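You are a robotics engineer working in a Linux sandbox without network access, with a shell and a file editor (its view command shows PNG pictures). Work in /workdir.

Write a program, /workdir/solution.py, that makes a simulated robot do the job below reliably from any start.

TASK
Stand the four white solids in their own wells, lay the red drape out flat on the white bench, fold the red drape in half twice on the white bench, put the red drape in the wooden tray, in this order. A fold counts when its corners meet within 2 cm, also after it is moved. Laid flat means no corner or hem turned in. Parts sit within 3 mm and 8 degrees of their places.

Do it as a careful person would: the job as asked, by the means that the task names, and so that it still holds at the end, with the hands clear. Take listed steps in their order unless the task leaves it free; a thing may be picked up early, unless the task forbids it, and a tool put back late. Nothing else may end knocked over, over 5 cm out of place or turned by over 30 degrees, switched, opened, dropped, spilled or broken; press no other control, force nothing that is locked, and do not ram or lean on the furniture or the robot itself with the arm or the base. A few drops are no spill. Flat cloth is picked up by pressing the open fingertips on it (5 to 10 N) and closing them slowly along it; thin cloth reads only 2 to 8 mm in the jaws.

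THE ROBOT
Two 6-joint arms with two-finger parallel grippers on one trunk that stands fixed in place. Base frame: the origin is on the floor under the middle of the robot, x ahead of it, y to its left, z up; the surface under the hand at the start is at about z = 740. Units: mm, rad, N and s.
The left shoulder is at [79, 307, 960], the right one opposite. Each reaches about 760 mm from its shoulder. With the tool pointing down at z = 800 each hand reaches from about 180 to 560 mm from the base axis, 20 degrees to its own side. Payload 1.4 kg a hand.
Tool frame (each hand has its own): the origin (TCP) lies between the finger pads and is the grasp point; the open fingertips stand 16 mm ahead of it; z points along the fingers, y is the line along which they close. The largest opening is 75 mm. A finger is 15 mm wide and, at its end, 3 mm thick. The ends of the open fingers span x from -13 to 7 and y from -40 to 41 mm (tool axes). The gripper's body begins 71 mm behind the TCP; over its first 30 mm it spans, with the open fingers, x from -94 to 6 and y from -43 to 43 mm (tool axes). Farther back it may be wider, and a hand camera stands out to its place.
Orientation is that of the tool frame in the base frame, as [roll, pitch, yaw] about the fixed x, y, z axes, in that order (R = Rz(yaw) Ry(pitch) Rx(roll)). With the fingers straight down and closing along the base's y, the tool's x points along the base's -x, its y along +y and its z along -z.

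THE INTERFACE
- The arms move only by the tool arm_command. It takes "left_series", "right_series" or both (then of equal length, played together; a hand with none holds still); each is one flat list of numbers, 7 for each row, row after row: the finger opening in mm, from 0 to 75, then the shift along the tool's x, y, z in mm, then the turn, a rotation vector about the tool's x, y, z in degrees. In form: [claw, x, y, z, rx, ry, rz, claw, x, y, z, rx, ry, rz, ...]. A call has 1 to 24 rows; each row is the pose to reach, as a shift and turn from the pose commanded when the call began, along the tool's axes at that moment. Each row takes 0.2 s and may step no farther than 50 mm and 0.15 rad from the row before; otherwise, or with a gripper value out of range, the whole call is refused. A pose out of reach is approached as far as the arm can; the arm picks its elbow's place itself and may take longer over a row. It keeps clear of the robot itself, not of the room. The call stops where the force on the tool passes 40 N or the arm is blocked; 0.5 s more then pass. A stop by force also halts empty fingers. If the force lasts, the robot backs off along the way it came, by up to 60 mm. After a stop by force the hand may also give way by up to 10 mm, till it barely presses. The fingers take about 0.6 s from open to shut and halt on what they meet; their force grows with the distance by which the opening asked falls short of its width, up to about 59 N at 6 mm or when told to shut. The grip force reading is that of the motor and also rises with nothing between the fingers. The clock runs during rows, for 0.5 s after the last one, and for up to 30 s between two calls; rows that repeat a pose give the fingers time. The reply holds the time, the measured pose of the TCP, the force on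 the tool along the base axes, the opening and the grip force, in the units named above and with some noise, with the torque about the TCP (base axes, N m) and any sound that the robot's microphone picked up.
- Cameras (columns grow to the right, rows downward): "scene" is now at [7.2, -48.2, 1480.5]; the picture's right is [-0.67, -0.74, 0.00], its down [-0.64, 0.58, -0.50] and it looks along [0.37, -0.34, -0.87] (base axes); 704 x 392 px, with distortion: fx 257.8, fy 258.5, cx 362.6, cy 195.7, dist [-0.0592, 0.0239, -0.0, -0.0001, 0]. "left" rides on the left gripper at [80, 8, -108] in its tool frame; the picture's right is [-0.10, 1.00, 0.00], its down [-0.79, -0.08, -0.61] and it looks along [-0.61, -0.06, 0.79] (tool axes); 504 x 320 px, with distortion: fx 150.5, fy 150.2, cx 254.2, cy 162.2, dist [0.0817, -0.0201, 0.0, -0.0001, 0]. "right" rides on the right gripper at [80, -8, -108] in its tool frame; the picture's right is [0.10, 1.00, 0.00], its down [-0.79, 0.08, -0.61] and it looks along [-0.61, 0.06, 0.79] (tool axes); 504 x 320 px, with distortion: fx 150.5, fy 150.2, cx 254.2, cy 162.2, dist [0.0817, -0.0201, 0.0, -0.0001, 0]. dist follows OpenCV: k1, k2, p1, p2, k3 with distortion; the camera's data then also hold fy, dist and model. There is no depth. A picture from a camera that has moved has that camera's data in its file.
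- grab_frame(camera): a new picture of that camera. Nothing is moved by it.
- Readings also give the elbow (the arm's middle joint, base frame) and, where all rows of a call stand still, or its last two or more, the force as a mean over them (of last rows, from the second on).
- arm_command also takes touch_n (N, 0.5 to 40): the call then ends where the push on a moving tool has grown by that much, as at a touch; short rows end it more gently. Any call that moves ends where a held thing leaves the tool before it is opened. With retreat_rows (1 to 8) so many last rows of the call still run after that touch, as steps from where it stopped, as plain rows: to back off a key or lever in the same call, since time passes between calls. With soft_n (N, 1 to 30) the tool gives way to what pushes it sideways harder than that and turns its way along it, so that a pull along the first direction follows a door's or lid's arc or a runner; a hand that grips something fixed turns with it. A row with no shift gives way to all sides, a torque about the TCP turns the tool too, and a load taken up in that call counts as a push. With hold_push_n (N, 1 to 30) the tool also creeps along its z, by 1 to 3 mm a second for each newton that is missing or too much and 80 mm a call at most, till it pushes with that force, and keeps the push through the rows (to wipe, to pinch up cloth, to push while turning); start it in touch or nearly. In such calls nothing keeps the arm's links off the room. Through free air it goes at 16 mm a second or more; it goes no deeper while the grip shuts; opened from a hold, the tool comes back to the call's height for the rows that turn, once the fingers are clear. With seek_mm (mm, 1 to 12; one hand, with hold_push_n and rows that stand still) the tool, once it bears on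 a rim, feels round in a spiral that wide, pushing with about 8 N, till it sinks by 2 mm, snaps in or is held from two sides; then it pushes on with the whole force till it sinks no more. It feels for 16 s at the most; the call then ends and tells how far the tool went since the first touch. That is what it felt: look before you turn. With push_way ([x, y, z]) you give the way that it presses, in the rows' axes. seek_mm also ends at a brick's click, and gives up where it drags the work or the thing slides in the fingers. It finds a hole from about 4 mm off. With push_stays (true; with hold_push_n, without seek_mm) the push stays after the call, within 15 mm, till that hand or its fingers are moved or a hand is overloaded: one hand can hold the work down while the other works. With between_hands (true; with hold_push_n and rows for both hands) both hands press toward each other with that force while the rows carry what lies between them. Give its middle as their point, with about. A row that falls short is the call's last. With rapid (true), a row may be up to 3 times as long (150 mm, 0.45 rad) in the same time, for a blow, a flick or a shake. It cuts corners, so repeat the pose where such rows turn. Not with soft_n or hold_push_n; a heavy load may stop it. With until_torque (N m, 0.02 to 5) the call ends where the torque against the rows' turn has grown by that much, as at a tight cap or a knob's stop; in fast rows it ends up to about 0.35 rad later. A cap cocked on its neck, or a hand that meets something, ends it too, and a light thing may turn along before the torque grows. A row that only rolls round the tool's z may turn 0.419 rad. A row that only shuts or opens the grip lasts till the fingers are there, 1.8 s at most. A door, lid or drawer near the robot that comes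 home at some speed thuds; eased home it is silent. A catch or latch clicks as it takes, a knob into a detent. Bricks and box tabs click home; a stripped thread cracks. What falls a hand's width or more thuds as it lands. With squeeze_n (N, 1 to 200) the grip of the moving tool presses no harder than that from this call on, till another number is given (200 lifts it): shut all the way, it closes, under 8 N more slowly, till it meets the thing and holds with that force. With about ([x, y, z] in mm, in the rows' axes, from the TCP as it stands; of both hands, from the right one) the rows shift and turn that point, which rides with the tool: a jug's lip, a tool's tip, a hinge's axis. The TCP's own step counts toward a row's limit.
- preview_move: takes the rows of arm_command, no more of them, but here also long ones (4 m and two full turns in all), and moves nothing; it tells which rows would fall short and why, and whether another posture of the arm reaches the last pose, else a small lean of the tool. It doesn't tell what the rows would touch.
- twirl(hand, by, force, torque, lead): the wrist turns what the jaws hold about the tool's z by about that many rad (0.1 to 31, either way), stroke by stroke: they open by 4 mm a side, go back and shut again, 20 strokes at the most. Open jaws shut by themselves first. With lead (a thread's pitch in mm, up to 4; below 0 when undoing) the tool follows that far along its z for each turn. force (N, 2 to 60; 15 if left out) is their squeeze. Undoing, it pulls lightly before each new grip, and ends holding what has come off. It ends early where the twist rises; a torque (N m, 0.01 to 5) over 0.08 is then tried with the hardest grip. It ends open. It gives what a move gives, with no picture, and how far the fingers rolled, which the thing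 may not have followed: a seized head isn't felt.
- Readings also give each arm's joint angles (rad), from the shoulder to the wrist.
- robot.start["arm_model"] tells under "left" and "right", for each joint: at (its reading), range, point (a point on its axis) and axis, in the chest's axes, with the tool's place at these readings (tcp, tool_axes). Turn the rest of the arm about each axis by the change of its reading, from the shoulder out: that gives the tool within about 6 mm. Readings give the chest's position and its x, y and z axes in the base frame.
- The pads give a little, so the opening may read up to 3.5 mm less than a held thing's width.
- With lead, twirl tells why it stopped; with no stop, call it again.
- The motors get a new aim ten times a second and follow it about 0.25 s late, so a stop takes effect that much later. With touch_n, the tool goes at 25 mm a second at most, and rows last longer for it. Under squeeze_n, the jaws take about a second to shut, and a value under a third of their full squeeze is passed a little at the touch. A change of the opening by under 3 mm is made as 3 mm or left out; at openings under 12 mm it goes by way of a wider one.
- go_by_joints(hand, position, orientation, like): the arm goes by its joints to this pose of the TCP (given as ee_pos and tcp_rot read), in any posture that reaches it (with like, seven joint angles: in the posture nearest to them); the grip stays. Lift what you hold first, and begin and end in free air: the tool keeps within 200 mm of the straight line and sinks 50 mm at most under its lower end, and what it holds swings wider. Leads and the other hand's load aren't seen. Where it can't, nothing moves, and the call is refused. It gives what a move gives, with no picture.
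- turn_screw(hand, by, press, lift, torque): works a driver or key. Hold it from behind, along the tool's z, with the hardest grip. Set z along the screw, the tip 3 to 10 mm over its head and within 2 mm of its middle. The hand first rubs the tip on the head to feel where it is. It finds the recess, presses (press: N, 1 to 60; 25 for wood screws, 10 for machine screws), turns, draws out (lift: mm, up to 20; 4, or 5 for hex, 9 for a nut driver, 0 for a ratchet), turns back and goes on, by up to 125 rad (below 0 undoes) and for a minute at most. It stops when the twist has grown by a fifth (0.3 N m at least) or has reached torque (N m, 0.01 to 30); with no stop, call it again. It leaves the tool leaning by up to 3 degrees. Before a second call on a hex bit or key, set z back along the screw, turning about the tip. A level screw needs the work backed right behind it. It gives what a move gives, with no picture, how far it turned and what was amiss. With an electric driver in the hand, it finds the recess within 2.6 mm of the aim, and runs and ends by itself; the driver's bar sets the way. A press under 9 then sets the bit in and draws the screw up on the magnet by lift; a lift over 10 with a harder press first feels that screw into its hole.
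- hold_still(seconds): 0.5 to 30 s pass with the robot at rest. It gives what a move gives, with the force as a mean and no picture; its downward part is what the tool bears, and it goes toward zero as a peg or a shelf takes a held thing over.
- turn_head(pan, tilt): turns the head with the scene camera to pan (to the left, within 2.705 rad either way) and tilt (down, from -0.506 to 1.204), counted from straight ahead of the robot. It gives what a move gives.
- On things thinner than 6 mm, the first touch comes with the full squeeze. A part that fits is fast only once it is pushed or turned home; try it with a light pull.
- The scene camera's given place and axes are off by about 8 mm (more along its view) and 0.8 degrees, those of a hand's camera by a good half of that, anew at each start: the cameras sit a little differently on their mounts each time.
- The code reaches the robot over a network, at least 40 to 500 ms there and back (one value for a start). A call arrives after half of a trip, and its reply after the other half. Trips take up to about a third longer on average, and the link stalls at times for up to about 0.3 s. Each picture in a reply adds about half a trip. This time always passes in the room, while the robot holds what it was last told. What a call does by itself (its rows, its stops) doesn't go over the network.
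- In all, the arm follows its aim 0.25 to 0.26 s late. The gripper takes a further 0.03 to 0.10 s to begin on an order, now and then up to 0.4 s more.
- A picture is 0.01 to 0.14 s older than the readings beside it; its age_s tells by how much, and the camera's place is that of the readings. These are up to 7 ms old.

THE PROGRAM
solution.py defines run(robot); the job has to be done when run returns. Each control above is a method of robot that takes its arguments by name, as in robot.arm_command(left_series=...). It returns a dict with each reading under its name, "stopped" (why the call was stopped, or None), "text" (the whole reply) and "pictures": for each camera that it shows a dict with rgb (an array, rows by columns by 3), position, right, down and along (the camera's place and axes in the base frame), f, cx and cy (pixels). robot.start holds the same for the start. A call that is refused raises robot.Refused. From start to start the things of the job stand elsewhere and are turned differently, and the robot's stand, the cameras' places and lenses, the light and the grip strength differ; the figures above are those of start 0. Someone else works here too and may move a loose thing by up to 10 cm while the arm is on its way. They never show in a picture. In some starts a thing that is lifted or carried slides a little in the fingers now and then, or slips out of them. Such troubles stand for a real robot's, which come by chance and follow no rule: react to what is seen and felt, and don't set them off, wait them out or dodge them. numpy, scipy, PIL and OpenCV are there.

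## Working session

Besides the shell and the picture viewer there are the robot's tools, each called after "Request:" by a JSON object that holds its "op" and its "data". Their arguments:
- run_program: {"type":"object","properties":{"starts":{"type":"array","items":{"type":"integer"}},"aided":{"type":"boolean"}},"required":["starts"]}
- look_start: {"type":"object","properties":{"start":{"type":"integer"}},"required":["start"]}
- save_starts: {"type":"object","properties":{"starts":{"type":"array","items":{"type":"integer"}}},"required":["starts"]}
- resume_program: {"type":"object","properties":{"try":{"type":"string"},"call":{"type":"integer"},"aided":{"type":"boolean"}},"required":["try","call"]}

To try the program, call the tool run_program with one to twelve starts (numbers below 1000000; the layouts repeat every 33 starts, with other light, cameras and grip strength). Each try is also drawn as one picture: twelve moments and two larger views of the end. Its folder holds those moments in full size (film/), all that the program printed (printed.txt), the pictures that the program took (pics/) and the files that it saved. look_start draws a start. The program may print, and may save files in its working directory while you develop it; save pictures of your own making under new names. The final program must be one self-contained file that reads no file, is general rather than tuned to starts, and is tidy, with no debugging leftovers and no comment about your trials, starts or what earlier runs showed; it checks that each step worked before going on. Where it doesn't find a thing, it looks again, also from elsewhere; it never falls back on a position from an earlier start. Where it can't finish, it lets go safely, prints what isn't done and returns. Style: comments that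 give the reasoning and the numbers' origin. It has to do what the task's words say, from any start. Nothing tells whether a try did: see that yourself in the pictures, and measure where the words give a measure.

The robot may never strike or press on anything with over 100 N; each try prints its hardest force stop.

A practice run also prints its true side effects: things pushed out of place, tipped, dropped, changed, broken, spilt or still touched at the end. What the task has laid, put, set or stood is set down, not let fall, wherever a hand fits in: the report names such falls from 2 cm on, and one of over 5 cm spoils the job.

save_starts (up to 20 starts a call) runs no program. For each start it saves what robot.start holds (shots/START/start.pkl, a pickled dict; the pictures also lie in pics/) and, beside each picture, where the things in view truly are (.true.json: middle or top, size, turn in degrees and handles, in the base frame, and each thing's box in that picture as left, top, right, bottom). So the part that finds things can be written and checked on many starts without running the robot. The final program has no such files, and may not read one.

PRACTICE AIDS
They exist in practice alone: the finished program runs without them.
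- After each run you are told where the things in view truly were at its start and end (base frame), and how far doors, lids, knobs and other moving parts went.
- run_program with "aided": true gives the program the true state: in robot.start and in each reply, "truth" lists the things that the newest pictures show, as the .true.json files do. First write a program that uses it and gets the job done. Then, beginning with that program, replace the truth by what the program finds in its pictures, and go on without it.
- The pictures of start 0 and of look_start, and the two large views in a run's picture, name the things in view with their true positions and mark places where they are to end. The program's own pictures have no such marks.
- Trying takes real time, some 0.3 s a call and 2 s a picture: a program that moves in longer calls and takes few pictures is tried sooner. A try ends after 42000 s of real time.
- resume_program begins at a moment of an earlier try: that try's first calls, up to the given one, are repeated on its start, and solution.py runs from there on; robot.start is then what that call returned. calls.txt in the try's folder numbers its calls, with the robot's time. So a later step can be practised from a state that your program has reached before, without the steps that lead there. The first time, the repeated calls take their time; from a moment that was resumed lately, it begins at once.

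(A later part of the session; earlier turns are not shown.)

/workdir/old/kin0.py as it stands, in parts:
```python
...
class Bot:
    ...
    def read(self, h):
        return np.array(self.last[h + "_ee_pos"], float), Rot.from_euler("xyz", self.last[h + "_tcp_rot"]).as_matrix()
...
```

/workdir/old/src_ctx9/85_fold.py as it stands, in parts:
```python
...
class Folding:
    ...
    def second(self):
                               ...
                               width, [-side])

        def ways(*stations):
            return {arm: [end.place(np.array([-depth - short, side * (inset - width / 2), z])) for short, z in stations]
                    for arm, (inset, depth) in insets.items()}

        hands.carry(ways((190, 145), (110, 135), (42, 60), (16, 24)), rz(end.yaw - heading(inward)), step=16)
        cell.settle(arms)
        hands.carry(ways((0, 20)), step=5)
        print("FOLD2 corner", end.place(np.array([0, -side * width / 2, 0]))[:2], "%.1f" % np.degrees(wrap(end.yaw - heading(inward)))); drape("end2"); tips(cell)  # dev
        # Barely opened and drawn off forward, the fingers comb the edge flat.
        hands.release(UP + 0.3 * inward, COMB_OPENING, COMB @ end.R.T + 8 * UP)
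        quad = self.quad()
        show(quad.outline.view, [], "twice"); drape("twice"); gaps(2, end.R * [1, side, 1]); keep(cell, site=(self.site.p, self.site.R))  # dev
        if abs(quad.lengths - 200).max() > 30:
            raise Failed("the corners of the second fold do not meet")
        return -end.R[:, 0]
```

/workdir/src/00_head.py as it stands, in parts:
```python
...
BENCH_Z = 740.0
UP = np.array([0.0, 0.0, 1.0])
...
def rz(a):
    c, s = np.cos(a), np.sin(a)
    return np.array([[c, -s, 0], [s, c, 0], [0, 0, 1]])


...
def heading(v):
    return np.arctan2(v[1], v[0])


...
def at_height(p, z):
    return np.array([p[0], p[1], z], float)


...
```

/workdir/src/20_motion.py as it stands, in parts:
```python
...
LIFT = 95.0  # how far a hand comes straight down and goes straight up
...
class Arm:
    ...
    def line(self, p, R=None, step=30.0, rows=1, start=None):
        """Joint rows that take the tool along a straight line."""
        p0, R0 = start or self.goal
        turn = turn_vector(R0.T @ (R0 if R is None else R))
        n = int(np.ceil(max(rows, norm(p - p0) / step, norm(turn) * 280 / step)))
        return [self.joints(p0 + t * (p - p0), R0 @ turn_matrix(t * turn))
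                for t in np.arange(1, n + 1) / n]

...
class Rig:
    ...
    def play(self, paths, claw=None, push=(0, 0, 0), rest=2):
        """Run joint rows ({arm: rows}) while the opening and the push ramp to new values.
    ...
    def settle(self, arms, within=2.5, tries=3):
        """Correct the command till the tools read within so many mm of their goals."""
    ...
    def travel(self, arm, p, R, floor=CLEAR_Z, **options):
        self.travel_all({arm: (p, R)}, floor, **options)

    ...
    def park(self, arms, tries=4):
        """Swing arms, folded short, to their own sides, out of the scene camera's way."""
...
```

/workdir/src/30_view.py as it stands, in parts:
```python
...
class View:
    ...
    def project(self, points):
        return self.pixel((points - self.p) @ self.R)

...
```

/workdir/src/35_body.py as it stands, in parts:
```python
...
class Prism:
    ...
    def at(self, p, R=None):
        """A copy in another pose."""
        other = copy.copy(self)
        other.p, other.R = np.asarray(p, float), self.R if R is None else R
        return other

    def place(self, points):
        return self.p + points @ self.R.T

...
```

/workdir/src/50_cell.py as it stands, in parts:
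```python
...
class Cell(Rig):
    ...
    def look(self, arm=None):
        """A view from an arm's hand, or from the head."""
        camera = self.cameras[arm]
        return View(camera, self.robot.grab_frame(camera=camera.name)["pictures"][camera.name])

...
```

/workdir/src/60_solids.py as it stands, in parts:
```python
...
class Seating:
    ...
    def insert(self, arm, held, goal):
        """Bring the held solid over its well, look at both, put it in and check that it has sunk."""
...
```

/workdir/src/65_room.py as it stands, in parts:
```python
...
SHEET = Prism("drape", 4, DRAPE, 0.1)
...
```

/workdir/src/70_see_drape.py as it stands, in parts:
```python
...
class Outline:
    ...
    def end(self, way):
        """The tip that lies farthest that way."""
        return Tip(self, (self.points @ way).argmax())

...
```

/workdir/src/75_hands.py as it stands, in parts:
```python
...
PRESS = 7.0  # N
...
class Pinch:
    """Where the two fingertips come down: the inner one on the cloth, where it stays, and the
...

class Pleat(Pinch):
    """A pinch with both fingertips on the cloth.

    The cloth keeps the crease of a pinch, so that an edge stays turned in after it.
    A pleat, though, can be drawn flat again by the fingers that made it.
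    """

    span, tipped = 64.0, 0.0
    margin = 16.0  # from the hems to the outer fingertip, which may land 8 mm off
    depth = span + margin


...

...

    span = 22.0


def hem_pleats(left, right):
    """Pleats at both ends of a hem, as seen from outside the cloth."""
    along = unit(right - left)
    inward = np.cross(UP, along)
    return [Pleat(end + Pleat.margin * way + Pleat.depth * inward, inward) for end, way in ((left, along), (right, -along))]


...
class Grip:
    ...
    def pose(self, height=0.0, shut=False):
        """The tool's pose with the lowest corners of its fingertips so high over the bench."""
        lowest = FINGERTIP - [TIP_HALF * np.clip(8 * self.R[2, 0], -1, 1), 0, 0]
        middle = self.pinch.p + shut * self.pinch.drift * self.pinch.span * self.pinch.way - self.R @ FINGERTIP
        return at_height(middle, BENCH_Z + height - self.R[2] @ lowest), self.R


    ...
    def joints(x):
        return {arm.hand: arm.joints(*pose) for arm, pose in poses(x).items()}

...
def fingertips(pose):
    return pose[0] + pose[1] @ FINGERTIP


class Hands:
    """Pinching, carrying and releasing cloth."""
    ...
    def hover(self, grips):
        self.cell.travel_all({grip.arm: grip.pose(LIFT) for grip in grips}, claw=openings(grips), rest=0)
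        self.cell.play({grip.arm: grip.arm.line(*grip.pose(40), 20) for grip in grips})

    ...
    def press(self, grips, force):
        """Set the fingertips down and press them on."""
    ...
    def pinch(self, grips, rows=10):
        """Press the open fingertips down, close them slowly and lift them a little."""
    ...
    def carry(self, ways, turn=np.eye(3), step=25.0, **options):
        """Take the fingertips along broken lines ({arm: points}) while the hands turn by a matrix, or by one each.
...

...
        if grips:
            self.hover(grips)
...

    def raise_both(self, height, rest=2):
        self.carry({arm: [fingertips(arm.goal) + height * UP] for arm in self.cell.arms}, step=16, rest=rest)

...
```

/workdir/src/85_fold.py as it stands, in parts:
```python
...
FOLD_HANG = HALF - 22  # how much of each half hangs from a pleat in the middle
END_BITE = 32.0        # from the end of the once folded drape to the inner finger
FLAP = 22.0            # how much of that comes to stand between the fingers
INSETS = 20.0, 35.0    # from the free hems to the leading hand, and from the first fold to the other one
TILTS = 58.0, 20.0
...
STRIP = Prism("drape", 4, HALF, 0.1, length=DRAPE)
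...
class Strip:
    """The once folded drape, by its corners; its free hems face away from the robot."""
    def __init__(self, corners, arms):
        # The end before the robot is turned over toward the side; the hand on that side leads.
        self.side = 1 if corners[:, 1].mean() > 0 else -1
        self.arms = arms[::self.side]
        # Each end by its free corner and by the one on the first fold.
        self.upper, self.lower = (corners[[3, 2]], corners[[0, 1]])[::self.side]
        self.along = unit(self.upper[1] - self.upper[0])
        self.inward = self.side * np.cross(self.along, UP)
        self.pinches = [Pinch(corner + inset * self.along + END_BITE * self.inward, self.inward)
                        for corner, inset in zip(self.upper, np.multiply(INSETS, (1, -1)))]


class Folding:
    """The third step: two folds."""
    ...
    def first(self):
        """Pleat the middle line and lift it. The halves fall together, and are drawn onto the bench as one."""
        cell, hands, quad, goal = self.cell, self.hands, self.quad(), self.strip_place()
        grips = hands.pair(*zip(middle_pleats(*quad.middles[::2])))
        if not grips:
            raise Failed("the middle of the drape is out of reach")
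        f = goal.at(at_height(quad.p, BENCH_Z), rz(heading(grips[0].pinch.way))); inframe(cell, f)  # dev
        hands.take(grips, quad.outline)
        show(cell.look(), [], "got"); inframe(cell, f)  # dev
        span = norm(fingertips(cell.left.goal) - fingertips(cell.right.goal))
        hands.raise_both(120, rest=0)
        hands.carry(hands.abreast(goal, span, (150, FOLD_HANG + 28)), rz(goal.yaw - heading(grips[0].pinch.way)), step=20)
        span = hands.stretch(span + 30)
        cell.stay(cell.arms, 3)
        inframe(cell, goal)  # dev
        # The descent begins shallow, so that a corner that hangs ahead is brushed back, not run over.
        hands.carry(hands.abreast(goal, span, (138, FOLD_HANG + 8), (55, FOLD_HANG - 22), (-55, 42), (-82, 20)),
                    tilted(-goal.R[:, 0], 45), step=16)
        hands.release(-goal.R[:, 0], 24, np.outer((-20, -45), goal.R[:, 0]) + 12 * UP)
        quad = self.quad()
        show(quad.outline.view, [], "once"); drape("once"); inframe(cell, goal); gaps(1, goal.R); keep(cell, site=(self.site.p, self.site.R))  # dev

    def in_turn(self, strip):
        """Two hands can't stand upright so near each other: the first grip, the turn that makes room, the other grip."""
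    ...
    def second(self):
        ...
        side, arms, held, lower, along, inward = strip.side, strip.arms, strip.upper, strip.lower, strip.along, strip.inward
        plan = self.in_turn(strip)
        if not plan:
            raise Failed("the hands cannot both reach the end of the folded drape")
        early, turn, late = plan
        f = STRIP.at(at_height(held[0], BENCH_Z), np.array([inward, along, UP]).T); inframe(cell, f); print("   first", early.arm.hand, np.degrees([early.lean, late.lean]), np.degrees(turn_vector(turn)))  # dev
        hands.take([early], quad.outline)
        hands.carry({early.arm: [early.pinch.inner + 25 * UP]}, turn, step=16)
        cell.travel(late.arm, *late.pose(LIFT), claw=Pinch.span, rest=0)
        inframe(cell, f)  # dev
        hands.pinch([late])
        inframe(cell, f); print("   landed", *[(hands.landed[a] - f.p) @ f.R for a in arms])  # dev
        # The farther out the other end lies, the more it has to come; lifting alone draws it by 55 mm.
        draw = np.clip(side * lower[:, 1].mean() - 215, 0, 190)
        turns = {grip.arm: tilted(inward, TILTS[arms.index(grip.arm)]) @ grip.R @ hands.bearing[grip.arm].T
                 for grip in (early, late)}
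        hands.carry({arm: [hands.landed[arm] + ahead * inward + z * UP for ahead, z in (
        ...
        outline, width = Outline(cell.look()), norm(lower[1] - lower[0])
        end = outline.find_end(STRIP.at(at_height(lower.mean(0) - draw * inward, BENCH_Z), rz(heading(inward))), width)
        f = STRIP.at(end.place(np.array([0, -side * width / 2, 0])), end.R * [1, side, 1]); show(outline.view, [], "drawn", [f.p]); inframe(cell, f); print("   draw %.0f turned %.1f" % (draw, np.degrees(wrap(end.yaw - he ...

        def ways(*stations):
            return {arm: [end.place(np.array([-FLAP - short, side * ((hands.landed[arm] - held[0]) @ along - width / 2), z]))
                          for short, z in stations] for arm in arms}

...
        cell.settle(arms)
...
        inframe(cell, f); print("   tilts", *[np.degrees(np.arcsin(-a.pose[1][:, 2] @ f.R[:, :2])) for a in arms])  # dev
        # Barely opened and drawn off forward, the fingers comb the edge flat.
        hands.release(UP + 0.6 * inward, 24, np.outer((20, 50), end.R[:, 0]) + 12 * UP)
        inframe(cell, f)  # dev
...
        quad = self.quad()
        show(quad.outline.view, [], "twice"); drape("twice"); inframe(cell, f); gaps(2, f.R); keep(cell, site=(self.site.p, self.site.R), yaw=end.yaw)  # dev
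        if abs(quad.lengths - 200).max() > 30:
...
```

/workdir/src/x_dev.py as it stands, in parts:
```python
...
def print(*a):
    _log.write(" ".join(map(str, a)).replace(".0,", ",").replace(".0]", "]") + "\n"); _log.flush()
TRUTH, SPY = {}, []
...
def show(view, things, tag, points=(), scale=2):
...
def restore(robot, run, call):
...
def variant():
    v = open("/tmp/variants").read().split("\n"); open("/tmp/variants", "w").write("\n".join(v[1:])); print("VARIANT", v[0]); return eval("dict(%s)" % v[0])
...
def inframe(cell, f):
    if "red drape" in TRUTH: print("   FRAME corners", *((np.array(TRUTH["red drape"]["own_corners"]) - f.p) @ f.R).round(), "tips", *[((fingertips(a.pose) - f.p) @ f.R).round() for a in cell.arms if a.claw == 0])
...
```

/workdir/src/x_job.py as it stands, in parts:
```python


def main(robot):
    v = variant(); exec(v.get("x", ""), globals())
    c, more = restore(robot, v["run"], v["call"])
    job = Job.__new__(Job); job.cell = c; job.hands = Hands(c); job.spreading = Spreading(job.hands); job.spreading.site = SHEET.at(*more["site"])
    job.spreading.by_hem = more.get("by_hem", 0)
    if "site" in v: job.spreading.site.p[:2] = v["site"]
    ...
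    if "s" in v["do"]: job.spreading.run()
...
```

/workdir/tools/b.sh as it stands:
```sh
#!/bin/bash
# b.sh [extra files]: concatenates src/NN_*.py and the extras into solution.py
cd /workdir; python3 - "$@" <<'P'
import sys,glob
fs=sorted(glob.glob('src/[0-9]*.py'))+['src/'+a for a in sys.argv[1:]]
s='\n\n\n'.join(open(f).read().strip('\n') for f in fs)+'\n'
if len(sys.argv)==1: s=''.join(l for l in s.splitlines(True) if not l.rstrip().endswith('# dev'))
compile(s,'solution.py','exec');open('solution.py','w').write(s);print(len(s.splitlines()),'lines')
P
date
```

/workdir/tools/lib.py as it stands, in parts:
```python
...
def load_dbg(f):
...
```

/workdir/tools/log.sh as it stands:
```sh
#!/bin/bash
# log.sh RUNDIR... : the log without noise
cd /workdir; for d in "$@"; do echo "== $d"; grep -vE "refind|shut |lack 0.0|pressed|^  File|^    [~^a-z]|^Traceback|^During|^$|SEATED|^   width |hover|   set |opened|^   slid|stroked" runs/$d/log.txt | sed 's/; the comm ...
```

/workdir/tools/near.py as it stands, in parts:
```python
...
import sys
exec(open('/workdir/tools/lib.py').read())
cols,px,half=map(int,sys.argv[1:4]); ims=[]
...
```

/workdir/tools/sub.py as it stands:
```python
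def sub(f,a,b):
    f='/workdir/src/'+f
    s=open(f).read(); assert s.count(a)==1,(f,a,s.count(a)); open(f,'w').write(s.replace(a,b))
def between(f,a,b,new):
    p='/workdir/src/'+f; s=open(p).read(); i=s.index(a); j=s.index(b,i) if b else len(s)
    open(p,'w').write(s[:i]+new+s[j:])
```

View /workdir/v/a.png

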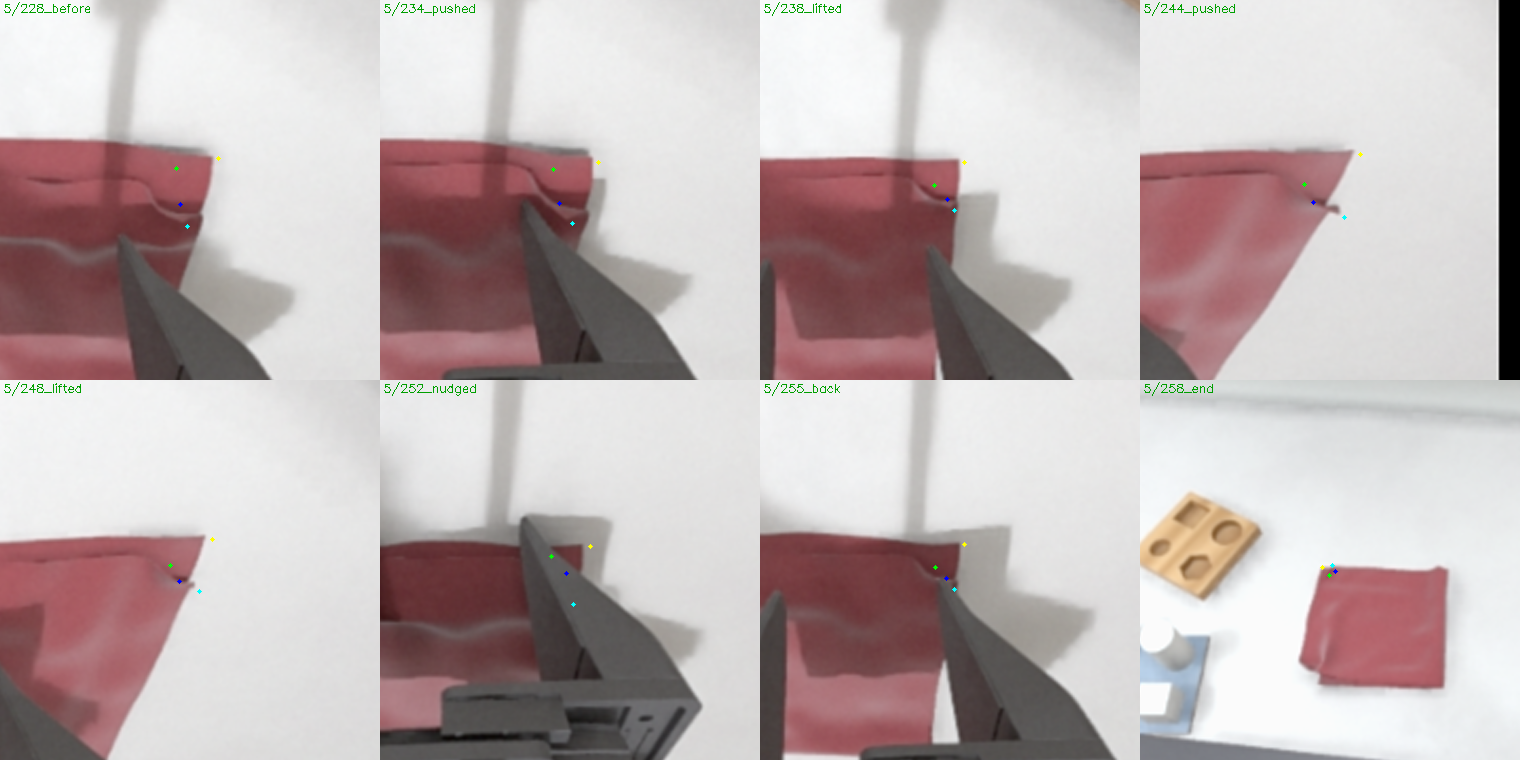

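```bash
cd /workdir && cat > /tmp/e.py <<'E'
import sys; sys.path.insert(0,'tools')
from sub import *
sub('75_hands.py','''def hem_pleats(''','''class Pat(Dab):
    """Fingertips that press on a corner side by side."""

    span = 22.0


def hem_pleats(''')
sub('75_hands.py','''    def raise_both(''','''    def pat(self, corners, out):
        """Press the creases out of corners ({arm: (place, way along the hem)}), working outward to the hem."""
        grips = [grip for arm, (p, along) in corners.items()
                 for grip in self.grips(arm, [Pat(p - 60 * out + (7 + Pat.span) * along, along)])[:1]]
        if grips:
            self.hover(grips)
            self.cell.play({grip.arm: grip.arm.line(*grip.pose(12), 10) for grip in grips})
            self.cell.settle([grip.arm for grip in grips], tries=2)
            # The arms are so soft that aiming 7 mm into the bench presses with about 4 N.
            steps = [far * out + z * UP for far in (20, 36, 52) for z in (12, 4, -7, -7, 4, 12)] + [52 * out + 40 * UP]
            self.cell.play({grip.arm: [grip.arm.joints(grip.pose()[0] + step, grip.R) for step in steps] for grip in grips})
            for grip in grips: show(self.cell.look(grip.arm), [], "patted")  # dev
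            self.cell.play({grip.arm: grip.arm.line(*grip.pose(LIFT)) for grip in grips}, rest=0)

    def raise_both(''')
sub('85_fold.py','''        hands.carry(ways((190, 140), (110, 135), (42, 65), (14, 26)), rz(end.yaw - heading(inward)), step=16)
        cell.settle(arms)
''','''        hands.carry(ways((190, 140), (110, 130), (50, 70)), rz(end.yaw - heading(inward)), step=16)
        show(cell.look(arms[0]), [], "lead", [f.p]); show(cell.look(arms[1]), [], "follow", [f.p]); show(cell.look(), [], "head", [f.p]); inframe(cell, f)  # dev
        hands.carry(ways((14, 6 + LAST_Z)), step=16)
        cell.settle(arms)
''')
sub('85_fold.py','hands.carry(ways((0, 20)), step=5)','hands.carry(ways((0, LAST_Z)), step=5)')
sub('85_fold.py','TILTS = 58.0, 20.0','TILTS = 58.0, 20.0\nLAST_Z = 20.0')
sub('85_fold.py','''        quad = self.quad()
        show(quad.outline.view, [], "twice")''','''        inframe(cell, f)  # dev
        hands.pat({arms[0]: (end.place(np.array([0, -side * width / 2, 0])), along)}, end.R[:, 0])
        quad = self.quad()
        show(quad.outline.view, [], "twice")''')
E
python3 /tmp/e.py; cat > /tmp/variants <<'E'
run="091_start5",call=192,do="2",x="INSETS=36,25"
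run="091_start5",call=192,do="2",x="INSETS=36,25;END_BITE=24;FLAP=18"
E
tools/b.sh x_dev.py x_job.py
```

```text
3055 lines
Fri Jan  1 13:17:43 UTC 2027
```

Request:
{"op": "resume_program", "data": {"try": "091_start5", "call": 192, "aided": true}}

```text
start 5: the program ran to its end; ended at 451 s after 36 calls; force stops 0; side effects: drape tray was pushed out of place; picture: runs/093_start5/film.png
truly, at the start (base frame, mm): wooden holder middle [525.0, 409.0, 752.0], turned 157.0 degrees; white cube middle [226.0, 429.0, 770.0], turned -84.0 degrees; white cylinder middle [306.0, 437.0, 783.0], turned -84.0 degrees; white six-sided prism middle [318.0, 531.0, 779.0], turned -72.0 degrees; white ball middle [217.0, 512.0, 774.0], turned -84.0 degrees; red drape middle [380.0, 161.0, 762.0], its own corners [[400.0, 188.0, 740.0], [295.0, 250.0, 741.0], [379.0, 95.0, 741.0], [499.0, 101.0, 743.0]], 23% lying open; white bench top [496.0, 140.0, 740.0], turned 90.0 degrees; drape tray top [319.0, -105.0, 745.0], turned -96.0 degrees; wooden tray middle [319.0, -105.0, 754.0], turned -96.0 degrees; parts board middle [261.0, 475.0, 747.0], turned -84.0 degrees
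truly, at the end (base frame, mm): wooden holder middle [525.0, 409.0, 752.0], turned 157.0 degrees; white cube middle [226.0, 429.0, 770.0], turned -84.0 degrees; white cylinder middle [306.0, 437.0, 783.0], turned -84.0 degrees; white six-sided prism middle [318.0, 531.0, 779.0], turned -72.0 degrees; white ball middle [217.0, 512.0, 774.0], turned -84.0 degrees; red drape middle [394.0, 156.0, 746.0], its own corners [[469.0, 268.0, 741.0], [480.0, 260.0, 741.0], [473.0, 197.0, 758.0], [366.0, 77.0, 765.0]], 25% lying open; white bench top [496.0, 140.0, 740.0], turned 90.0 degrees; drape tray top [320.0, -306.0, 745.0], turned -95.0 degrees; parts board middle [261.0, 475.0, 747.0], turned -84.0 degrees
```

Request:
{"op": "resume_program", "data": {"try": "091_start5", "call": 192, "aided": true}}

```text
start 5: the program ran to its end; ended at 453 s after 36 calls; force stops 0; side effects: drape tray was pushed out of place; picture: runs/094_start5/film.png
truly, at the start (base frame, mm): wooden holder middle [525.0, 409.0, 752.0], turned 157.0 degrees; white cube middle [226.0, 429.0, 770.0], turned -84.0 degrees; white cylinder middle [306.0, 437.0, 783.0], turned -84.0 degrees; white six-sided prism middle [318.0, 531.0, 779.0], turned -72.0 degrees; white ball middle [217.0, 512.0, 774.0], turned -84.0 degrees; red drape middle [380.0, 161.0, 762.0], its own corners [[400.0, 188.0, 740.0], [295.0, 250.0, 741.0], [379.0, 95.0, 741.0], [499.0, 101.0, 743.0]], 23% lying open; white bench top [496.0, 140.0, 740.0], turned 90.0 degrees; drape tray top [319.0, -105.0, 745.0], turned -96.0 degrees; wooden tray middle [319.0, -105.0, 754.0], turned -96.0 degrees; parts board middle [261.0, 475.0, 747.0], turned -84.0 degrees
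truly, at the end (base frame, mm): wooden holder middle [525.0, 409.0, 752.0], turned 157.0 degrees; white cube middle [226.0, 429.0, 770.0], turned -84.0 degrees; white cylinder middle [306.0, 437.0, 783.0], turned -84.0 degrees; white six-sided prism middle [318.0, 531.0, 779.0], turned -72.0 degrees; white ball middle [217.0, 512.0, 774.0], turned -84.0 degrees; red drape middle [356.0, 181.0, 743.0], its own corners [[466.0, 273.0, 741.0], [467.0, 253.0, 741.0], [470.0, 268.0, 752.0], [286.0, 96.0, 759.0]], 26% lying open; white bench top [496.0, 140.0, 740.0], turned 90.0 degrees; drape tray top [320.0, -306.0, 745.0], turned -95.0 degrees; parts board middle [261.0, 475.0, 747.0], turned -84.0 degrees
```

```bash
cd /workdir; tools/log.sh 093_start5 094_start5; ls runs/093_start5/dbg*jpg
```

```text
== 093_start5
VARIANT run="091_start5",call=192,do="2",x="INSETS=36,25"
 quad [394 116] len [191 396 189 394] blunt [12 1 3 3] waves [4 2 1 1] area 0.478
 FRAME corners [393 -4 1] [374 -10 1] [-2 -3 2] [0 3 1] tips
 first left [30 20] [-55 4 -21]
 ag 0.99 left [467 -41] [7 30] 0.32 Pinch
 widths [1] call 204
 FRAME corners [386 -5 1] [372 -16 1] [38 20 45] [-1 3 1] tips [36 35 20]
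 widths [1] call 212
 FRAME corners [386 -4 1] [371 -14 1] [39 22 44] [-1 2 1] tips [37 36 19] [27 160 20]
 landed [34 37 0 ] [26 171 0 ]
 FRAME corners [2 11 1] [-13 1 1] [-228 34 148] [-349 121 1] tips [-237 44 123] [-253 182 123]
 draw 98 turned -1.1
 FRAME corners [3 11 1] [-12 1 1] [-57 22 88] [-226 131 25] tips [-65 33 64] [-71 168 67]
 FRAME corners [10 9 1] [1 -1 1] [-20 32 47] [-177 129 25] tips [-22 43 21] [-24 169 19]
 tilts [50 16] [-20 7]
 FRAME corners [10 9 1] [1 -1 1] [-61 13 18] [-169 133 25] tips
 ! left hand out of reach, approached as far as the arm can: row 1 (row 1: the arm would meet the other arm; short by 15 mm and 0 rad) [21]
 ~~~~^^^^^^^^^^^^
 ~~~~~~~~~~~^^^^^^^^^^
<run_path>.Stopped: left hand out of reach, approached as far as the arm can: row 1 (row 1: the arm would meet the other arm; short by 15 mm and 0 rad
real 267
== 094_start5
VARIANT run="091_start5",call=192,do="2",x="INSETS=36,25;END_BITE=24;FLAP=18"
 quad [394 116] len [191 397 190 394] blunt [12 1 3 3] waves [4 2 1 2] area 0.478
 FRAME corners [393 -4 1] [373 -10 1] [-2 -2 2] [-0 3 1] tips
 first left [35 20] [-55 3 -21]
 ag 0.99 left [468 -49] [7 35] 0.31 Pinch
 widths [1] call 204
 FRAME corners [391 -4 1] [372 -10 1] [45 14 37] [-3 4 1] tips [32 38 22]
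 widths [1] call 212
 FRAME corners [387 2 1] [368 -3 1] [46 14 36] [-6 0 1] tips [33 39 21] [22 160 20]
 landed [28 40 0 ] [21 171 0 ]
 FRAME corners [1 8 1] [-18 2 1] [-231 21 137] [-370 102 1] tips [-248 42 124] [-258 172 123]
 draw 98 turned 0.7
 FRAME corners [2 8 1] [-18 2 1] [-45 18 76] [-225 152 4] tips [-62 41 66] [-70 168 70]
 FRAME corners [2 8 1] [-18 2 1] [-8 15 35] [-214 154 5] tips [-16 37 19] [-22 170 20]
 tilts [51 20] [-22 4]
 FRAME corners [9 -5 1] [-11 -3 1] [3 -8 12] [-141 199 19] tips
 ! left hand out of reach, approached as far as the arm can: row 2 (row 2: the arm would meet the other arm; short by 4 mm and 0 rad) [23]
 ~~~~^^^^^^^^^^^^
 ~~~~~~~~~~~^^^^^^^^^^
<run_path>.Stopped: left hand out of reach, approached as far as the arm can: row 2 (row 2: the arm would meet the other arm; short by 4 mm and 0 rad)
real 164
runs/093_start5/dbg_214_drawn.jpg
runs/093_start5/dbg_216_lead.jpg
runs/093_start5/dbg_217_follow.jpg
runs/093_start5/dbg_218_head.jpg
```

```bash
cd /workdir; for r in 091 093 094; do grep -E "pressed|shut|widths" runs/${r}_start5/log.txt | cut -c1-100; echo; done; cat src/00_head.py | sed -n 1,80p | grep -nE "^[A-Z_]+ ?=|^[A-Z_, ]+ =" ; ls old/ | head -60
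```

```text
   pressed left [-8.6  0.4 -2. ] [-0.7  0.5 11.4]
   pressed right [-4.6 -1.4 -2. ] [-0.5  0.4  9.8]
   shut left [-4.4  0.4 -2.4] [-0.6 -0.7 11.5]
   shut right [-2.5 -3.  -2.4] [-2.6 -1.2 11.1]
   widths [1.9, 1.9] call 180
   pressed left [-2.4  2.9 -1.3] [-2.3  1.4 10.7]
   shut left [-2.5 -6.  -0.5] [ 4.2 -6.8  3. ]
   widths [2.5] call 204
   pressed right [-5.8 -5.4 -2.1] [-0.4  1.2 13.6]
   shut right [  0.6 -10.6  -1.4] [-2.  -6.1 10.4]
   widths [2.2] call 212
   pressed right [-4.4 -1.6 -1.8] [-1.1 -0.5 10.9]
   shut right [ -3.9 -10.8  -0.7] [-3.1 -4.7  9.7]
   widths [1.9] call 260
   pressed right [-3.   2.3  4.5] [ 0.  -0.1 16.2]
   shut right [-3.2 -8.5  5.5] [ 2.6 -4.5  8.9]
   widths [2.8] call 280

   pressed left [-2.2  2.  -1.2] [ 3.5 -3.6 12.1]
   shut left [-1.6 -8.3 -0.5] [ 3.7 -7.8  2.8]
   widths [1.9] call 204
   pressed right [-5.8 -6.1 -2.3] [-1.4  0.7 13.6]
   shut right [ -4.7 -17.9  -2.8] [-4.1 -6.2 11. ]
   widths [1.6] call 212

   pressed left [-5.3  3.6 -1. ] [ 0.7 -2.4 13.7]
   shut left [-3.1 -7.1 -0.8] [ 4.3 -8.   3.7]
   widths [1.6] call 204
   pressed right [-5.7 -3.4 -1.7] [-1.2 -0.8 12.5]
   shut right [  1.6 -11.1  -1.2] [-2.4 -5.7  8.9]
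   widths [1.6] call 212

13:BENCH_Z = 740.0
14:UP = np.array([0.0, 0.0, 1.0])
85_fold_middle2.py
85_fold_ulay_turnover.py
a2.py
a3.py
a4.py
a5.py
e1.py
e2.py
e3.py
kin0.py
src_ctx11
src_ctx12
src_ctx13
src_ctx9
summ.py
vis0.py
x_body.py
x_cloth1.py
x_drag.py
x_fold028.py
x_fold2.py
x_fold2_one.py
x_fold2_roll.py
x_fold2_two.py
x_gap.py
x_inlay.py
x_pinch2.py
x_pleat2.py
x_rev.py
x_run_pleat.py
x_solids.py
x_spread.py
x_survey.py
x_touch.py
```

```bash
cd /workdir && cat > src/x_run.py <<'E'


def main(robot):
    v = variant(); exec(v.get("x", ""), globals())
    c, more = restore(robot, v["run"], v["call"]); h = Hands(c); L, R = c.arms
    exec(open("/tmp/exp.py").read(), {**globals(), **locals()})
E
cat > /tmp/exp.py <<'E'
F = Folding(h, SHEET.at(*more["site"])); quad = F.quad(); strip = Strip(quad.corners, c.arms)
early, turn, late = F.in_turn(strip); f = STRIP.at(at_height(strip.upper[0], BENCH_Z), np.array([strip.inward, strip.along, UP]).T)
def state(g, tag):
    a = g.arm; p, Rr = a.pose; t = (fingertips(a.pose) - f.p) @ f.R
    print("  %s w %.1f inner %.1f outer %.1f z %.1f tip %.3f" % (tag, a.width, t[0] + a.width / 2, t[0] - a.width / 2, p[2] - g.pose()[0][2], Rr[2, 1] * g.facing), *((np.array(TRUTH["red drape"]["own_corners"])[2:] - f.p) @ f.R).round())
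for g in (early, late):
    if g is early: h.hover([g])
    else: c.travel(g.arm, *g.pose(LIFT), claw=Pinch.span, rest=0)
    h.press([g], PRESS); state(g, "pressed"); h.held[g.arm] = g
    push = -PRESS * UP + v["shove"] * g.pinch.way
    for w in (48, 36, 26, 16, 0):
        p = g.pose()[0] + (g.pinch.span - w) * g.pinch.drift * g.pinch.way
        c.play({g.arm: g.arm.line(p, g.R, rows=2)}, push=push, claw=w, rest=0)
        show(c.look(g.arm), [], "w%d" % w, [fingertips(g.arm.pose)]); state(g, "")
    c.play({g.arm: g.arm.line(*g.pose(15, shut=True), 7)}); show(c.look(g.arm), [], "up", [fingertips(g.arm.pose)]); state(g, "up")
    if g is early: h.carry({g.arm: [g.pinch.inner + 25 * UP]}, turn, step=16)
h.raise_both(40)
for a in c.arms: show(c.look(a), [], "high", [fingertips(a.pose)])
inframe(c, f)
E
cat > tools/tipview.py <<'E'
"""tipview.py cols px half files: the camera's own view, cropped round the first shown point"""
import sys
exec(open('/workdir/tools/lib.py').read())
cols,px,half=map(int,sys.argv[1:4]); ims=[]
for f in sys.argv[4:]:
    v,_,P,T=load_dbg(f[:-4]+'.pkl')
    c=v.project(np.reshape(P[0],(-1,3)))[0]; k=px/(2*half)
    im=cv2.warpAffine(np.uint8(np.clip(v.colour[...,::-1],0,1.1)**.6*235),np.array([[k,0,px/2-k*c[0]],[0,k,px/2-k*c[1]]]),(px,px),flags=cv2.INTER_CUBIC)
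    cv2.putText(im,f[5:8]+f.split('dbg')[1][:-4],(3,12),0,.4,(0,160,0)); ims.append(im)
ims+=[np.zeros_like(ims[0])]*(-len(ims)%cols)
cv2.imwrite('/workdir/v/a.png',np.vstack([np.hstack(ims[i:i+cols]) for i in range(0,len(ims),cols)]))
E
cat > /tmp/variants <<'E'
run="091_start5",call=192,shove=0,x="INSETS=36,25"
run="091_start5",call=192,shove=4,x="INSETS=36,25"
E
tools/b.sh x_dev.py x_run.py
```

```text
3047 lines
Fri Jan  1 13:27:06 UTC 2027
```

Request:
{"op": "resume_program", "data": {"try": "091_start5", "call": 192, "aided": true}}

```text
start 5: the program ran to its end; ended at 431 s after 40 calls; force stops 0; side effects: drape tray was pushed out of place; drape is still touched; picture: runs/095_start5/film.png
truly, at the start (base frame, mm): wooden holder middle [525.0, 409.0, 752.0], turned 157.0 degrees; white cube middle [226.0, 429.0, 770.0], turned -84.0 degrees; white cylinder middle [306.0, 437.0, 783.0], turned -84.0 degrees; white six-sided prism middle [318.0, 531.0, 779.0], turned -72.0 degrees; white ball middle [217.0, 512.0, 774.0], turned -84.0 degrees; red drape middle [380.0, 161.0, 762.0], its own corners [[400.0, 188.0, 740.0], [295.0, 250.0, 741.0], [379.0, 95.0, 741.0], [499.0, 101.0, 743.0]], 23% lying open; white bench top [496.0, 140.0, 740.0], turned 90.0 degrees; drape tray top [319.0, -105.0, 745.0], turned -96.0 degrees; wooden tray middle [319.0, -105.0, 754.0], turned -96.0 degrees; parts board middle [261.0, 475.0, 747.0], turned -84.0 degrees
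truly, at the end (base frame, mm): wooden holder middle [525.0, 409.0, 752.0], turned 157.0 degrees; white six-sided prism middle [318.0, 531.0, 779.0], turned -72.0 degrees; white ball middle [217.0, 512.0, 774.0], turned -84.0 degrees; red drape middle [406.0, 105.0, 751.0], its own corners [[461.0, 314.0, 741.0], [469.0, 296.0, 741.0], [494.0, -27.0, 823.0], [490.0, -39.0, 816.0]], 46% lying open; white bench top [496.0, 140.0, 740.0], turned 90.0 degrees; drape tray top [320.0, -306.0, 745.0], turned -95.0 degrees; wooden tray middle [320.0, -306.0, 754.0], turned -95.0 degrees
```

Request:
{"op": "resume_program", "data": {"try": "091_start5", "call": 192, "aided": true}}

```text
start 5: the program ran to its end; ended at 430 s after 40 calls; force stops 0; side effects: drape tray was pushed out of place; drape is still touched; picture: runs/096_start5/film.png
truly, at the start (base frame, mm): wooden holder middle [525.0, 409.0, 752.0], turned 157.0 degrees; white cube middle [226.0, 429.0, 770.0], turned -84.0 degrees; white cylinder middle [306.0, 437.0, 783.0], turned -84.0 degrees; white six-sided prism middle [318.0, 531.0, 779.0], turned -72.0 degrees; white ball middle [217.0, 512.0, 774.0], turned -84.0 degrees; red drape middle [380.0, 161.0, 762.0], its own corners [[400.0, 188.0, 740.0], [295.0, 250.0, 741.0], [379.0, 95.0, 741.0], [499.0, 101.0, 743.0]], 23% lying open; white bench top [496.0, 140.0, 740.0], turned 90.0 degrees; drape tray top [319.0, -105.0, 745.0], turned -96.0 degrees; wooden tray middle [319.0, -105.0, 754.0], turned -96.0 degrees; parts board middle [261.0, 475.0, 747.0], turned -84.0 degrees
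truly, at the end (base frame, mm): wooden holder middle [525.0, 409.0, 752.0], turned 157.0 degrees; white six-sided prism middle [318.0, 531.0, 779.0], turned -72.0 degrees; white ball middle [217.0, 512.0, 774.0], turned -84.0 degrees; red drape middle [400.0, 115.0, 749.0], its own corners [[461.0, 321.0, 741.0], [470.0, 304.0, 741.0], [490.0, -54.0, 814.0], [506.0, -62.0, 742.0]], 47% lying open; white bench top [496.0, 140.0, 740.0], turned 90.0 degrees; drape tray top [320.0, -306.0, 745.0], turned -95.0 degrees; wooden tray middle [320.0, -306.0, 754.0], turned -95.0 degrees
```

```bash
cd /workdir; for r in 095 096; do grep -vE "refind|quad" runs/${r}_start5/log.txt | sed 's/  */ /g' | cut -c1-140; done; python3 tools/tipview.py 7 220 55 runs/095_start5/dbg*pkl runs/096_start5/dbg*pkl
```

```text
VARIANT run="091_start5",call=192,shove=0,x="INSETS=36,25"
 pressed w 57.0 inner 34.3 outer -22.7 z -1.0 tip 0.046 [-2. -2. 2.] [-0. 3. 1.]
 w 48.4 inner 28.4 outer -20.0 z -1.1 tip 0.022 [-2. -2. 2.] [-0. 3. 1.]
 w 35.6 inner 27.8 outer -7.8 z -1.2 tip 0.025 [-4. -0. 2.] [-1. 5. 1.]
 w 25.7 inner 28.1 outer 2.4 z -0.9 tip 0.026 [-1. 1. 2.] [-1. 9. 1.]
 w 15.8 inner 28.4 outer 12.6 z -0.5 tip 0.023 [15. 10. 22.] [10. 10. 8.]
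 w 1.9 inner 26.2 outer 24.3 z -0.3 tip 0.011 [21. 23. 29.] [14. 23. 10.]
 up w 1.9 inner 27.1 outer 25.2 z 21.2 tip 0.016 [22. 18. 49.] [16. 18. 32.]
 pressed w 56.7 inner 27.0 outer -29.7 z -2.5 tip 0.011 [47. 12. 44.] [36. 17. 36.]
 w 48.0 inner 22.7 outer -25.3 z -2.6 tip -0.001 [47. 12. 44.] [36. 17. 35.]
 w 35.6 inner 20.4 outer -15.2 z -2.6 tip -0.012 [47. 12. 44.] [36. 17. 35.]
 w 26.4 inner 19.3 outer -7.1 z -2.6 tip -0.010 [47. 12. 44.] [36. 17. 35.]
 w 15.8 inner 18.6 outer 2.8 z -2.6 tip -0.013 [47. 12. 44.] [36. 17. 35.]
 w 0.0 inner 19.0 outer 19.0 z -2.8 tip -0.020 [47. 12. 44.] [36. 17. 35.]
 up w 0.0 inner 30.0 outer 30.0 z 17.0 tip 0.019 [47. 12. 43.] [36. 17. 35.]
Traceback (most recent call last):
 File "solution.py", line 3000, in run
 try: main(Spy(robot))
 ~~~~^^^^^^^^^^^^
 File "solution.py", line 3047, in main
 exec(open("/tmp/exp.py").read(), {**globals(), **locals()})
 ~~~~^^^^^^^^^^^^^^^^^^^^^^^^^^^^^^^^^^^^^^^^^^^^^^^^^^^^^^^
 File "<string>", line 17, in <module>
 File "solution.py", line 2324, in raise_both
 self.carry({arm: [fingertips(arm.goal) + height * UP] for arm in self.cell.arms}, step=16, rest=rest)
 ~~~~~~~~~~^^^^^^^^^^^^^^^^^^^^^^^^^^^^^^^^^^^^^^^^^^^^^^^^^^^^^^^^^^^^^^^^^^^^^^^^^^^^^^^^^^^^^^^^^^^
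 File "solution.py", line 2287, in carry
 raise Failed("the drape has slipped from the fingers")
<run_path>.Failed: the drape has slipped from the fingers

real 132
VARIANT run="091_start5",call=192,shove=4,x="INSETS=36,25"
 pressed w 57.0 inner 34.9 outer -22.1 z -1.4 tip 0.043 [-2. -2. 2.] [-0. 3. 1.]
 w 48.4 inner 32.6 outer -15.8 z -2.2 tip 0.032 [-2. -2. 2.] [1. 3. 1.]
 w 36.6 inner 35.1 outer -1.5 z -2.4 tip 0.040 [ 0. -1. 2.] [2. 5. 1.]
 w 26.0 inner 40.2 outer 14.2 z -2.1 tip 0.064 [5. 1. 2.] [6. 6. 1.]
 w 16.1 inner 43.5 outer 27.4 z -1.9 tip 0.074 [11. 8. 11.] [15. 10. 1.]
 w 1.9 inner 52.2 outer 50.3 z -1.6 tip 0.094 [35. 31. 25.] [29. 18. 10.]
 up w 1.9 inner 36.8 outer 34.9 z 17.2 tip 0.054 [16. 16. 29.] [10. 3. 2.]
 pressed w 58.3 inner 27.6 outer -30.7 z -2.2 tip 0.019 [15. 22. 34.] [9. 2. 2.]
 w 47.7 inner 22.2 outer -25.5 z -2.0 tip -0.001 [15. 22. 34.] [9. 2. 2.]
 w 35.0 inner 21.4 outer -13.6 z -1.9 tip -0.000 [15. 22. 34.] [9. 2. 2.]
 w 25.1 inner 21.4 outer -3.7 z -2.4 tip -0.000 [15. 22. 34.] [9. 2. 2.]
 w 15.2 inner 21.1 outer 5.9 z -2.2 tip -0.001 [15. 22. 33.] [9. 2. 2.]
 w 0.0 inner 22.1 outer 22.1 z -2.6 tip -0.004 [15. 22. 33.] [9. 2. 2.]
 up w 0.0 inner 35.4 outer 35.4 z 17.6 tip 0.038 [15. 22. 33.] [9. 2. 2.]
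Traceback (most recent call last):
 File "solution.py", line 3000, in run
 try: main(Spy(robot))
 ~~~~^^^^^^^^^^^^
 File "solution.py", line 3047, in main
 exec(open("/tmp/exp.py").read(), {**globals(), **locals()})
 ~~~~^^^^^^^^^^^^^^^^^^^^^^^^^^^^^^^^^^^^^^^^^^^^^^^^^^^^^^^
 File "<string>", line 17, in <module>
 File "solution.py", line 2324, in raise_both
 self.carry({arm: [fingertips(arm.goal) + height * UP] for arm in self.cell.arms}, step=16, rest=rest)
 ~~~~~~~~~~^^^^^^^^^^^^^^^^^^^^^^^^^^^^^^^^^^^^^^^^^^^^^^^^^^^^^^^^^^^^^^^^^^^^^^^^^^^^^^^^^^^^^^^^^^^
 File "solution.py", line 2287, in carry
 raise Failed("the drape has slipped from the fingers")
<run_path>.Failed: the drape has slipped from the fingers

real 143
```

View /workdir/v/a.png

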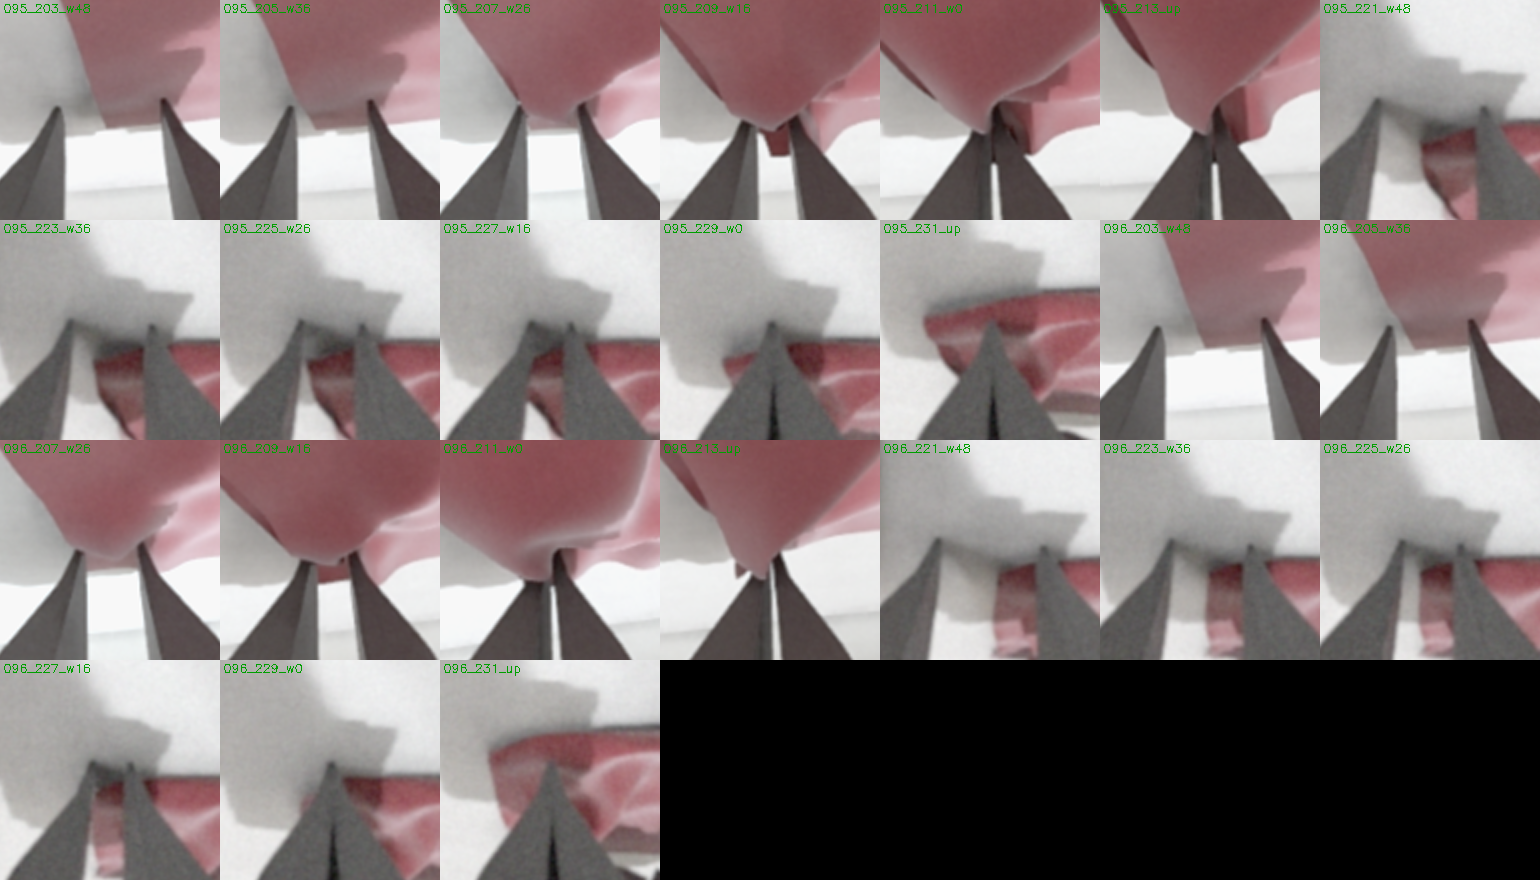

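```bash
cd /workdir && cat > /tmp/e.py <<'E'
import sys; sys.path.insert(0,'tools')
from sub import *
sub('75_hands.py','''class Pleat(Pinch):''','''class DeepPinch(Pinch):
    """For an edge of several layers: the lowest lies so flat that it only buckles over a good length."""

    span, bite = 66.0, 47.0


class Pleat(Pinch):''')
sub('85_fold.py','END_BITE = 32.0        # from the end of the once folded drape to the inner finger\n','')
sub('85_fold.py','FLAP = 22.0            # how much of that comes to stand between the fingers','FLAP = 36.0            # how much of a deep pinch\'s bite is looped between the fingers')
sub('85_fold.py','INSETS = 20.0, 35.0','INSETS = 22.0, 42.0')
sub('85_fold.py','[Pinch(corner + inset * self.along + END_BITE * self.inward','[DeepPinch(corner + inset * self.along + DeepPinch.bite * self.inward')
sub('85_fold.py','claw=Pinch.span, rest=0','claw=DeepPinch.span, rest=0')
sub('85_fold.py','''        cell.travel(late.arm''','''        show(cell.look(), [], "tilted", [f.p])  # dev
        cell.travel(late.arm''')
sub('85_fold.py','''        hands.pat({''','''        cell.park(arms[1:])
        hands.pat({''')
E
python3 /tmp/e.py; cat > /tmp/variants <<'E'
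run="091_start5",call=192,do="2"
E
tools/b.sh x_dev.py x_job.py
```

```text
3062 lines
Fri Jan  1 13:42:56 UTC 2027
```

Request:
{"op": "resume_program", "data": {"try": "091_start5", "call": 192, "aided": true}}

```text
start 5: the program ran to its end; ended at 476 s after 48 calls; force stops 0; side effects: drape tray was pushed out of place; picture: runs/097_start5/film.png
truly, at the start (base frame, mm): wooden holder middle [525.0, 409.0, 752.0], turned 157.0 degrees; white cube middle [226.0, 429.0, 770.0], turned -84.0 degrees; white cylinder middle [306.0, 437.0, 783.0], turned -84.0 degrees; white six-sided prism middle [318.0, 531.0, 779.0], turned -72.0 degrees; white ball middle [217.0, 512.0, 774.0], turned -84.0 degrees; red drape middle [380.0, 161.0, 762.0], its own corners [[400.0, 188.0, 740.0], [295.0, 250.0, 741.0], [379.0, 95.0, 741.0], [499.0, 101.0, 743.0]], 23% lying open; white bench top [496.0, 140.0, 740.0], turned 90.0 degrees; drape tray top [319.0, -105.0, 745.0], turned -96.0 degrees; wooden tray middle [319.0, -105.0, 754.0], turned -96.0 degrees; parts board middle [261.0, 475.0, 747.0], turned -84.0 degrees
truly, at the end (base frame, mm): wooden holder middle [525.0, 409.0, 752.0], turned 157.0 degrees; white cube middle [226.0, 429.0, 770.0], turned -84.0 degrees; white cylinder middle [306.0, 437.0, 783.0], turned -84.0 degrees; white six-sided prism middle [318.0, 531.0, 779.0], turned -72.0 degrees; white ball middle [217.0, 512.0, 774.0], turned -84.0 degrees; red drape middle [407.0, 147.0, 744.0], its own corners [[463.0, 255.0, 741.0], [475.0, 248.0, 741.0], [485.0, 269.0, 741.0], [496.0, 236.0, 757.0]], 28% lying open; white bench top [496.0, 140.0, 740.0], turned 90.0 degrees; drape tray top [320.0, -306.0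, 745.0], turned -95.0 degrees; parts board middle [261.0, 475.0, 747.0], turned -84.0 degrees
```

```bash
cd /workdir; tools/log.sh 097_start5; ls runs/097_start5/dbg*jpg
```

```text
== 097_start5
VARIANT run="091_start5",call=192,do="2"
 quad [394 116] len [191 397 190 394] blunt [12 1 3 3] waves [4 2 1 2] area 0.478
 FRAME corners [393 -4 1] [373 -10 1] [-2 -2 2] [-0 3 1] tips
 first left [30 25] [-55 -1 -10]
 ag 1.00 left [479 -24] [7 30] 0.34 DeepPinch
 widths [2] call 204
 FRAME corners [385 -5 1] [369 -15 1] [44 12 35] [35 21 24] tips [54 23 23]
 widths [3] call 214
 FRAME corners [385 10 1] [369 -0 1] [44 13 34] [37 21 28] tips [55 24 22] [43 145 19]
 landed [50 24 0 ] [43 157 0 ]
 FRAME corners [2 11 1] [-14 3 1] [-215 29 139] [-228 37 120] tips [-207 39 124] [-212 178 122]
 draw 98 turned 1.7
 FRAME corners [8 14 1] [-7 5 1] [-89 14 83] [-103 23 66] tips [-80 23 68] [-88 160 67]
 FRAME corners [9 14 1] [-6 5 1] [-50 15 37] [-59 25 29] tips [-39 24 23] [-37 158 18]
 tilts [57 18] [-8 13]
 FRAME corners [9 15 1] [-0 5 1] [18 2 6] [-34 2 23] tips
 quad [406 146] len [213 175 196 206] blunt [11 2 1 2 ] waves [18 1 4 6] area 0.261
DRAPE twice open 0.28 top 758 call 240 real 241
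 FRAME corners [12 14 1] [3 3 1] [22 -10 1] [-12 -16 17] tips
GAPS2 [-9 -11 0] [10 -24 0] [-24 -30 16] worst 41 xy 38
real 241
runs/097_start5/dbg_206_tilted.jpg
runs/097_start5/dbg_216_drawn.jpg
runs/097_start5/dbg_218_lead.jpg
runs/097_start5/dbg_219_follow.jpg
runs/097_start5/dbg_220_head.jpg
runs/097_start5/dbg_236_patted.jpg
runs/097_start5/dbg_240_twice.jpg
```

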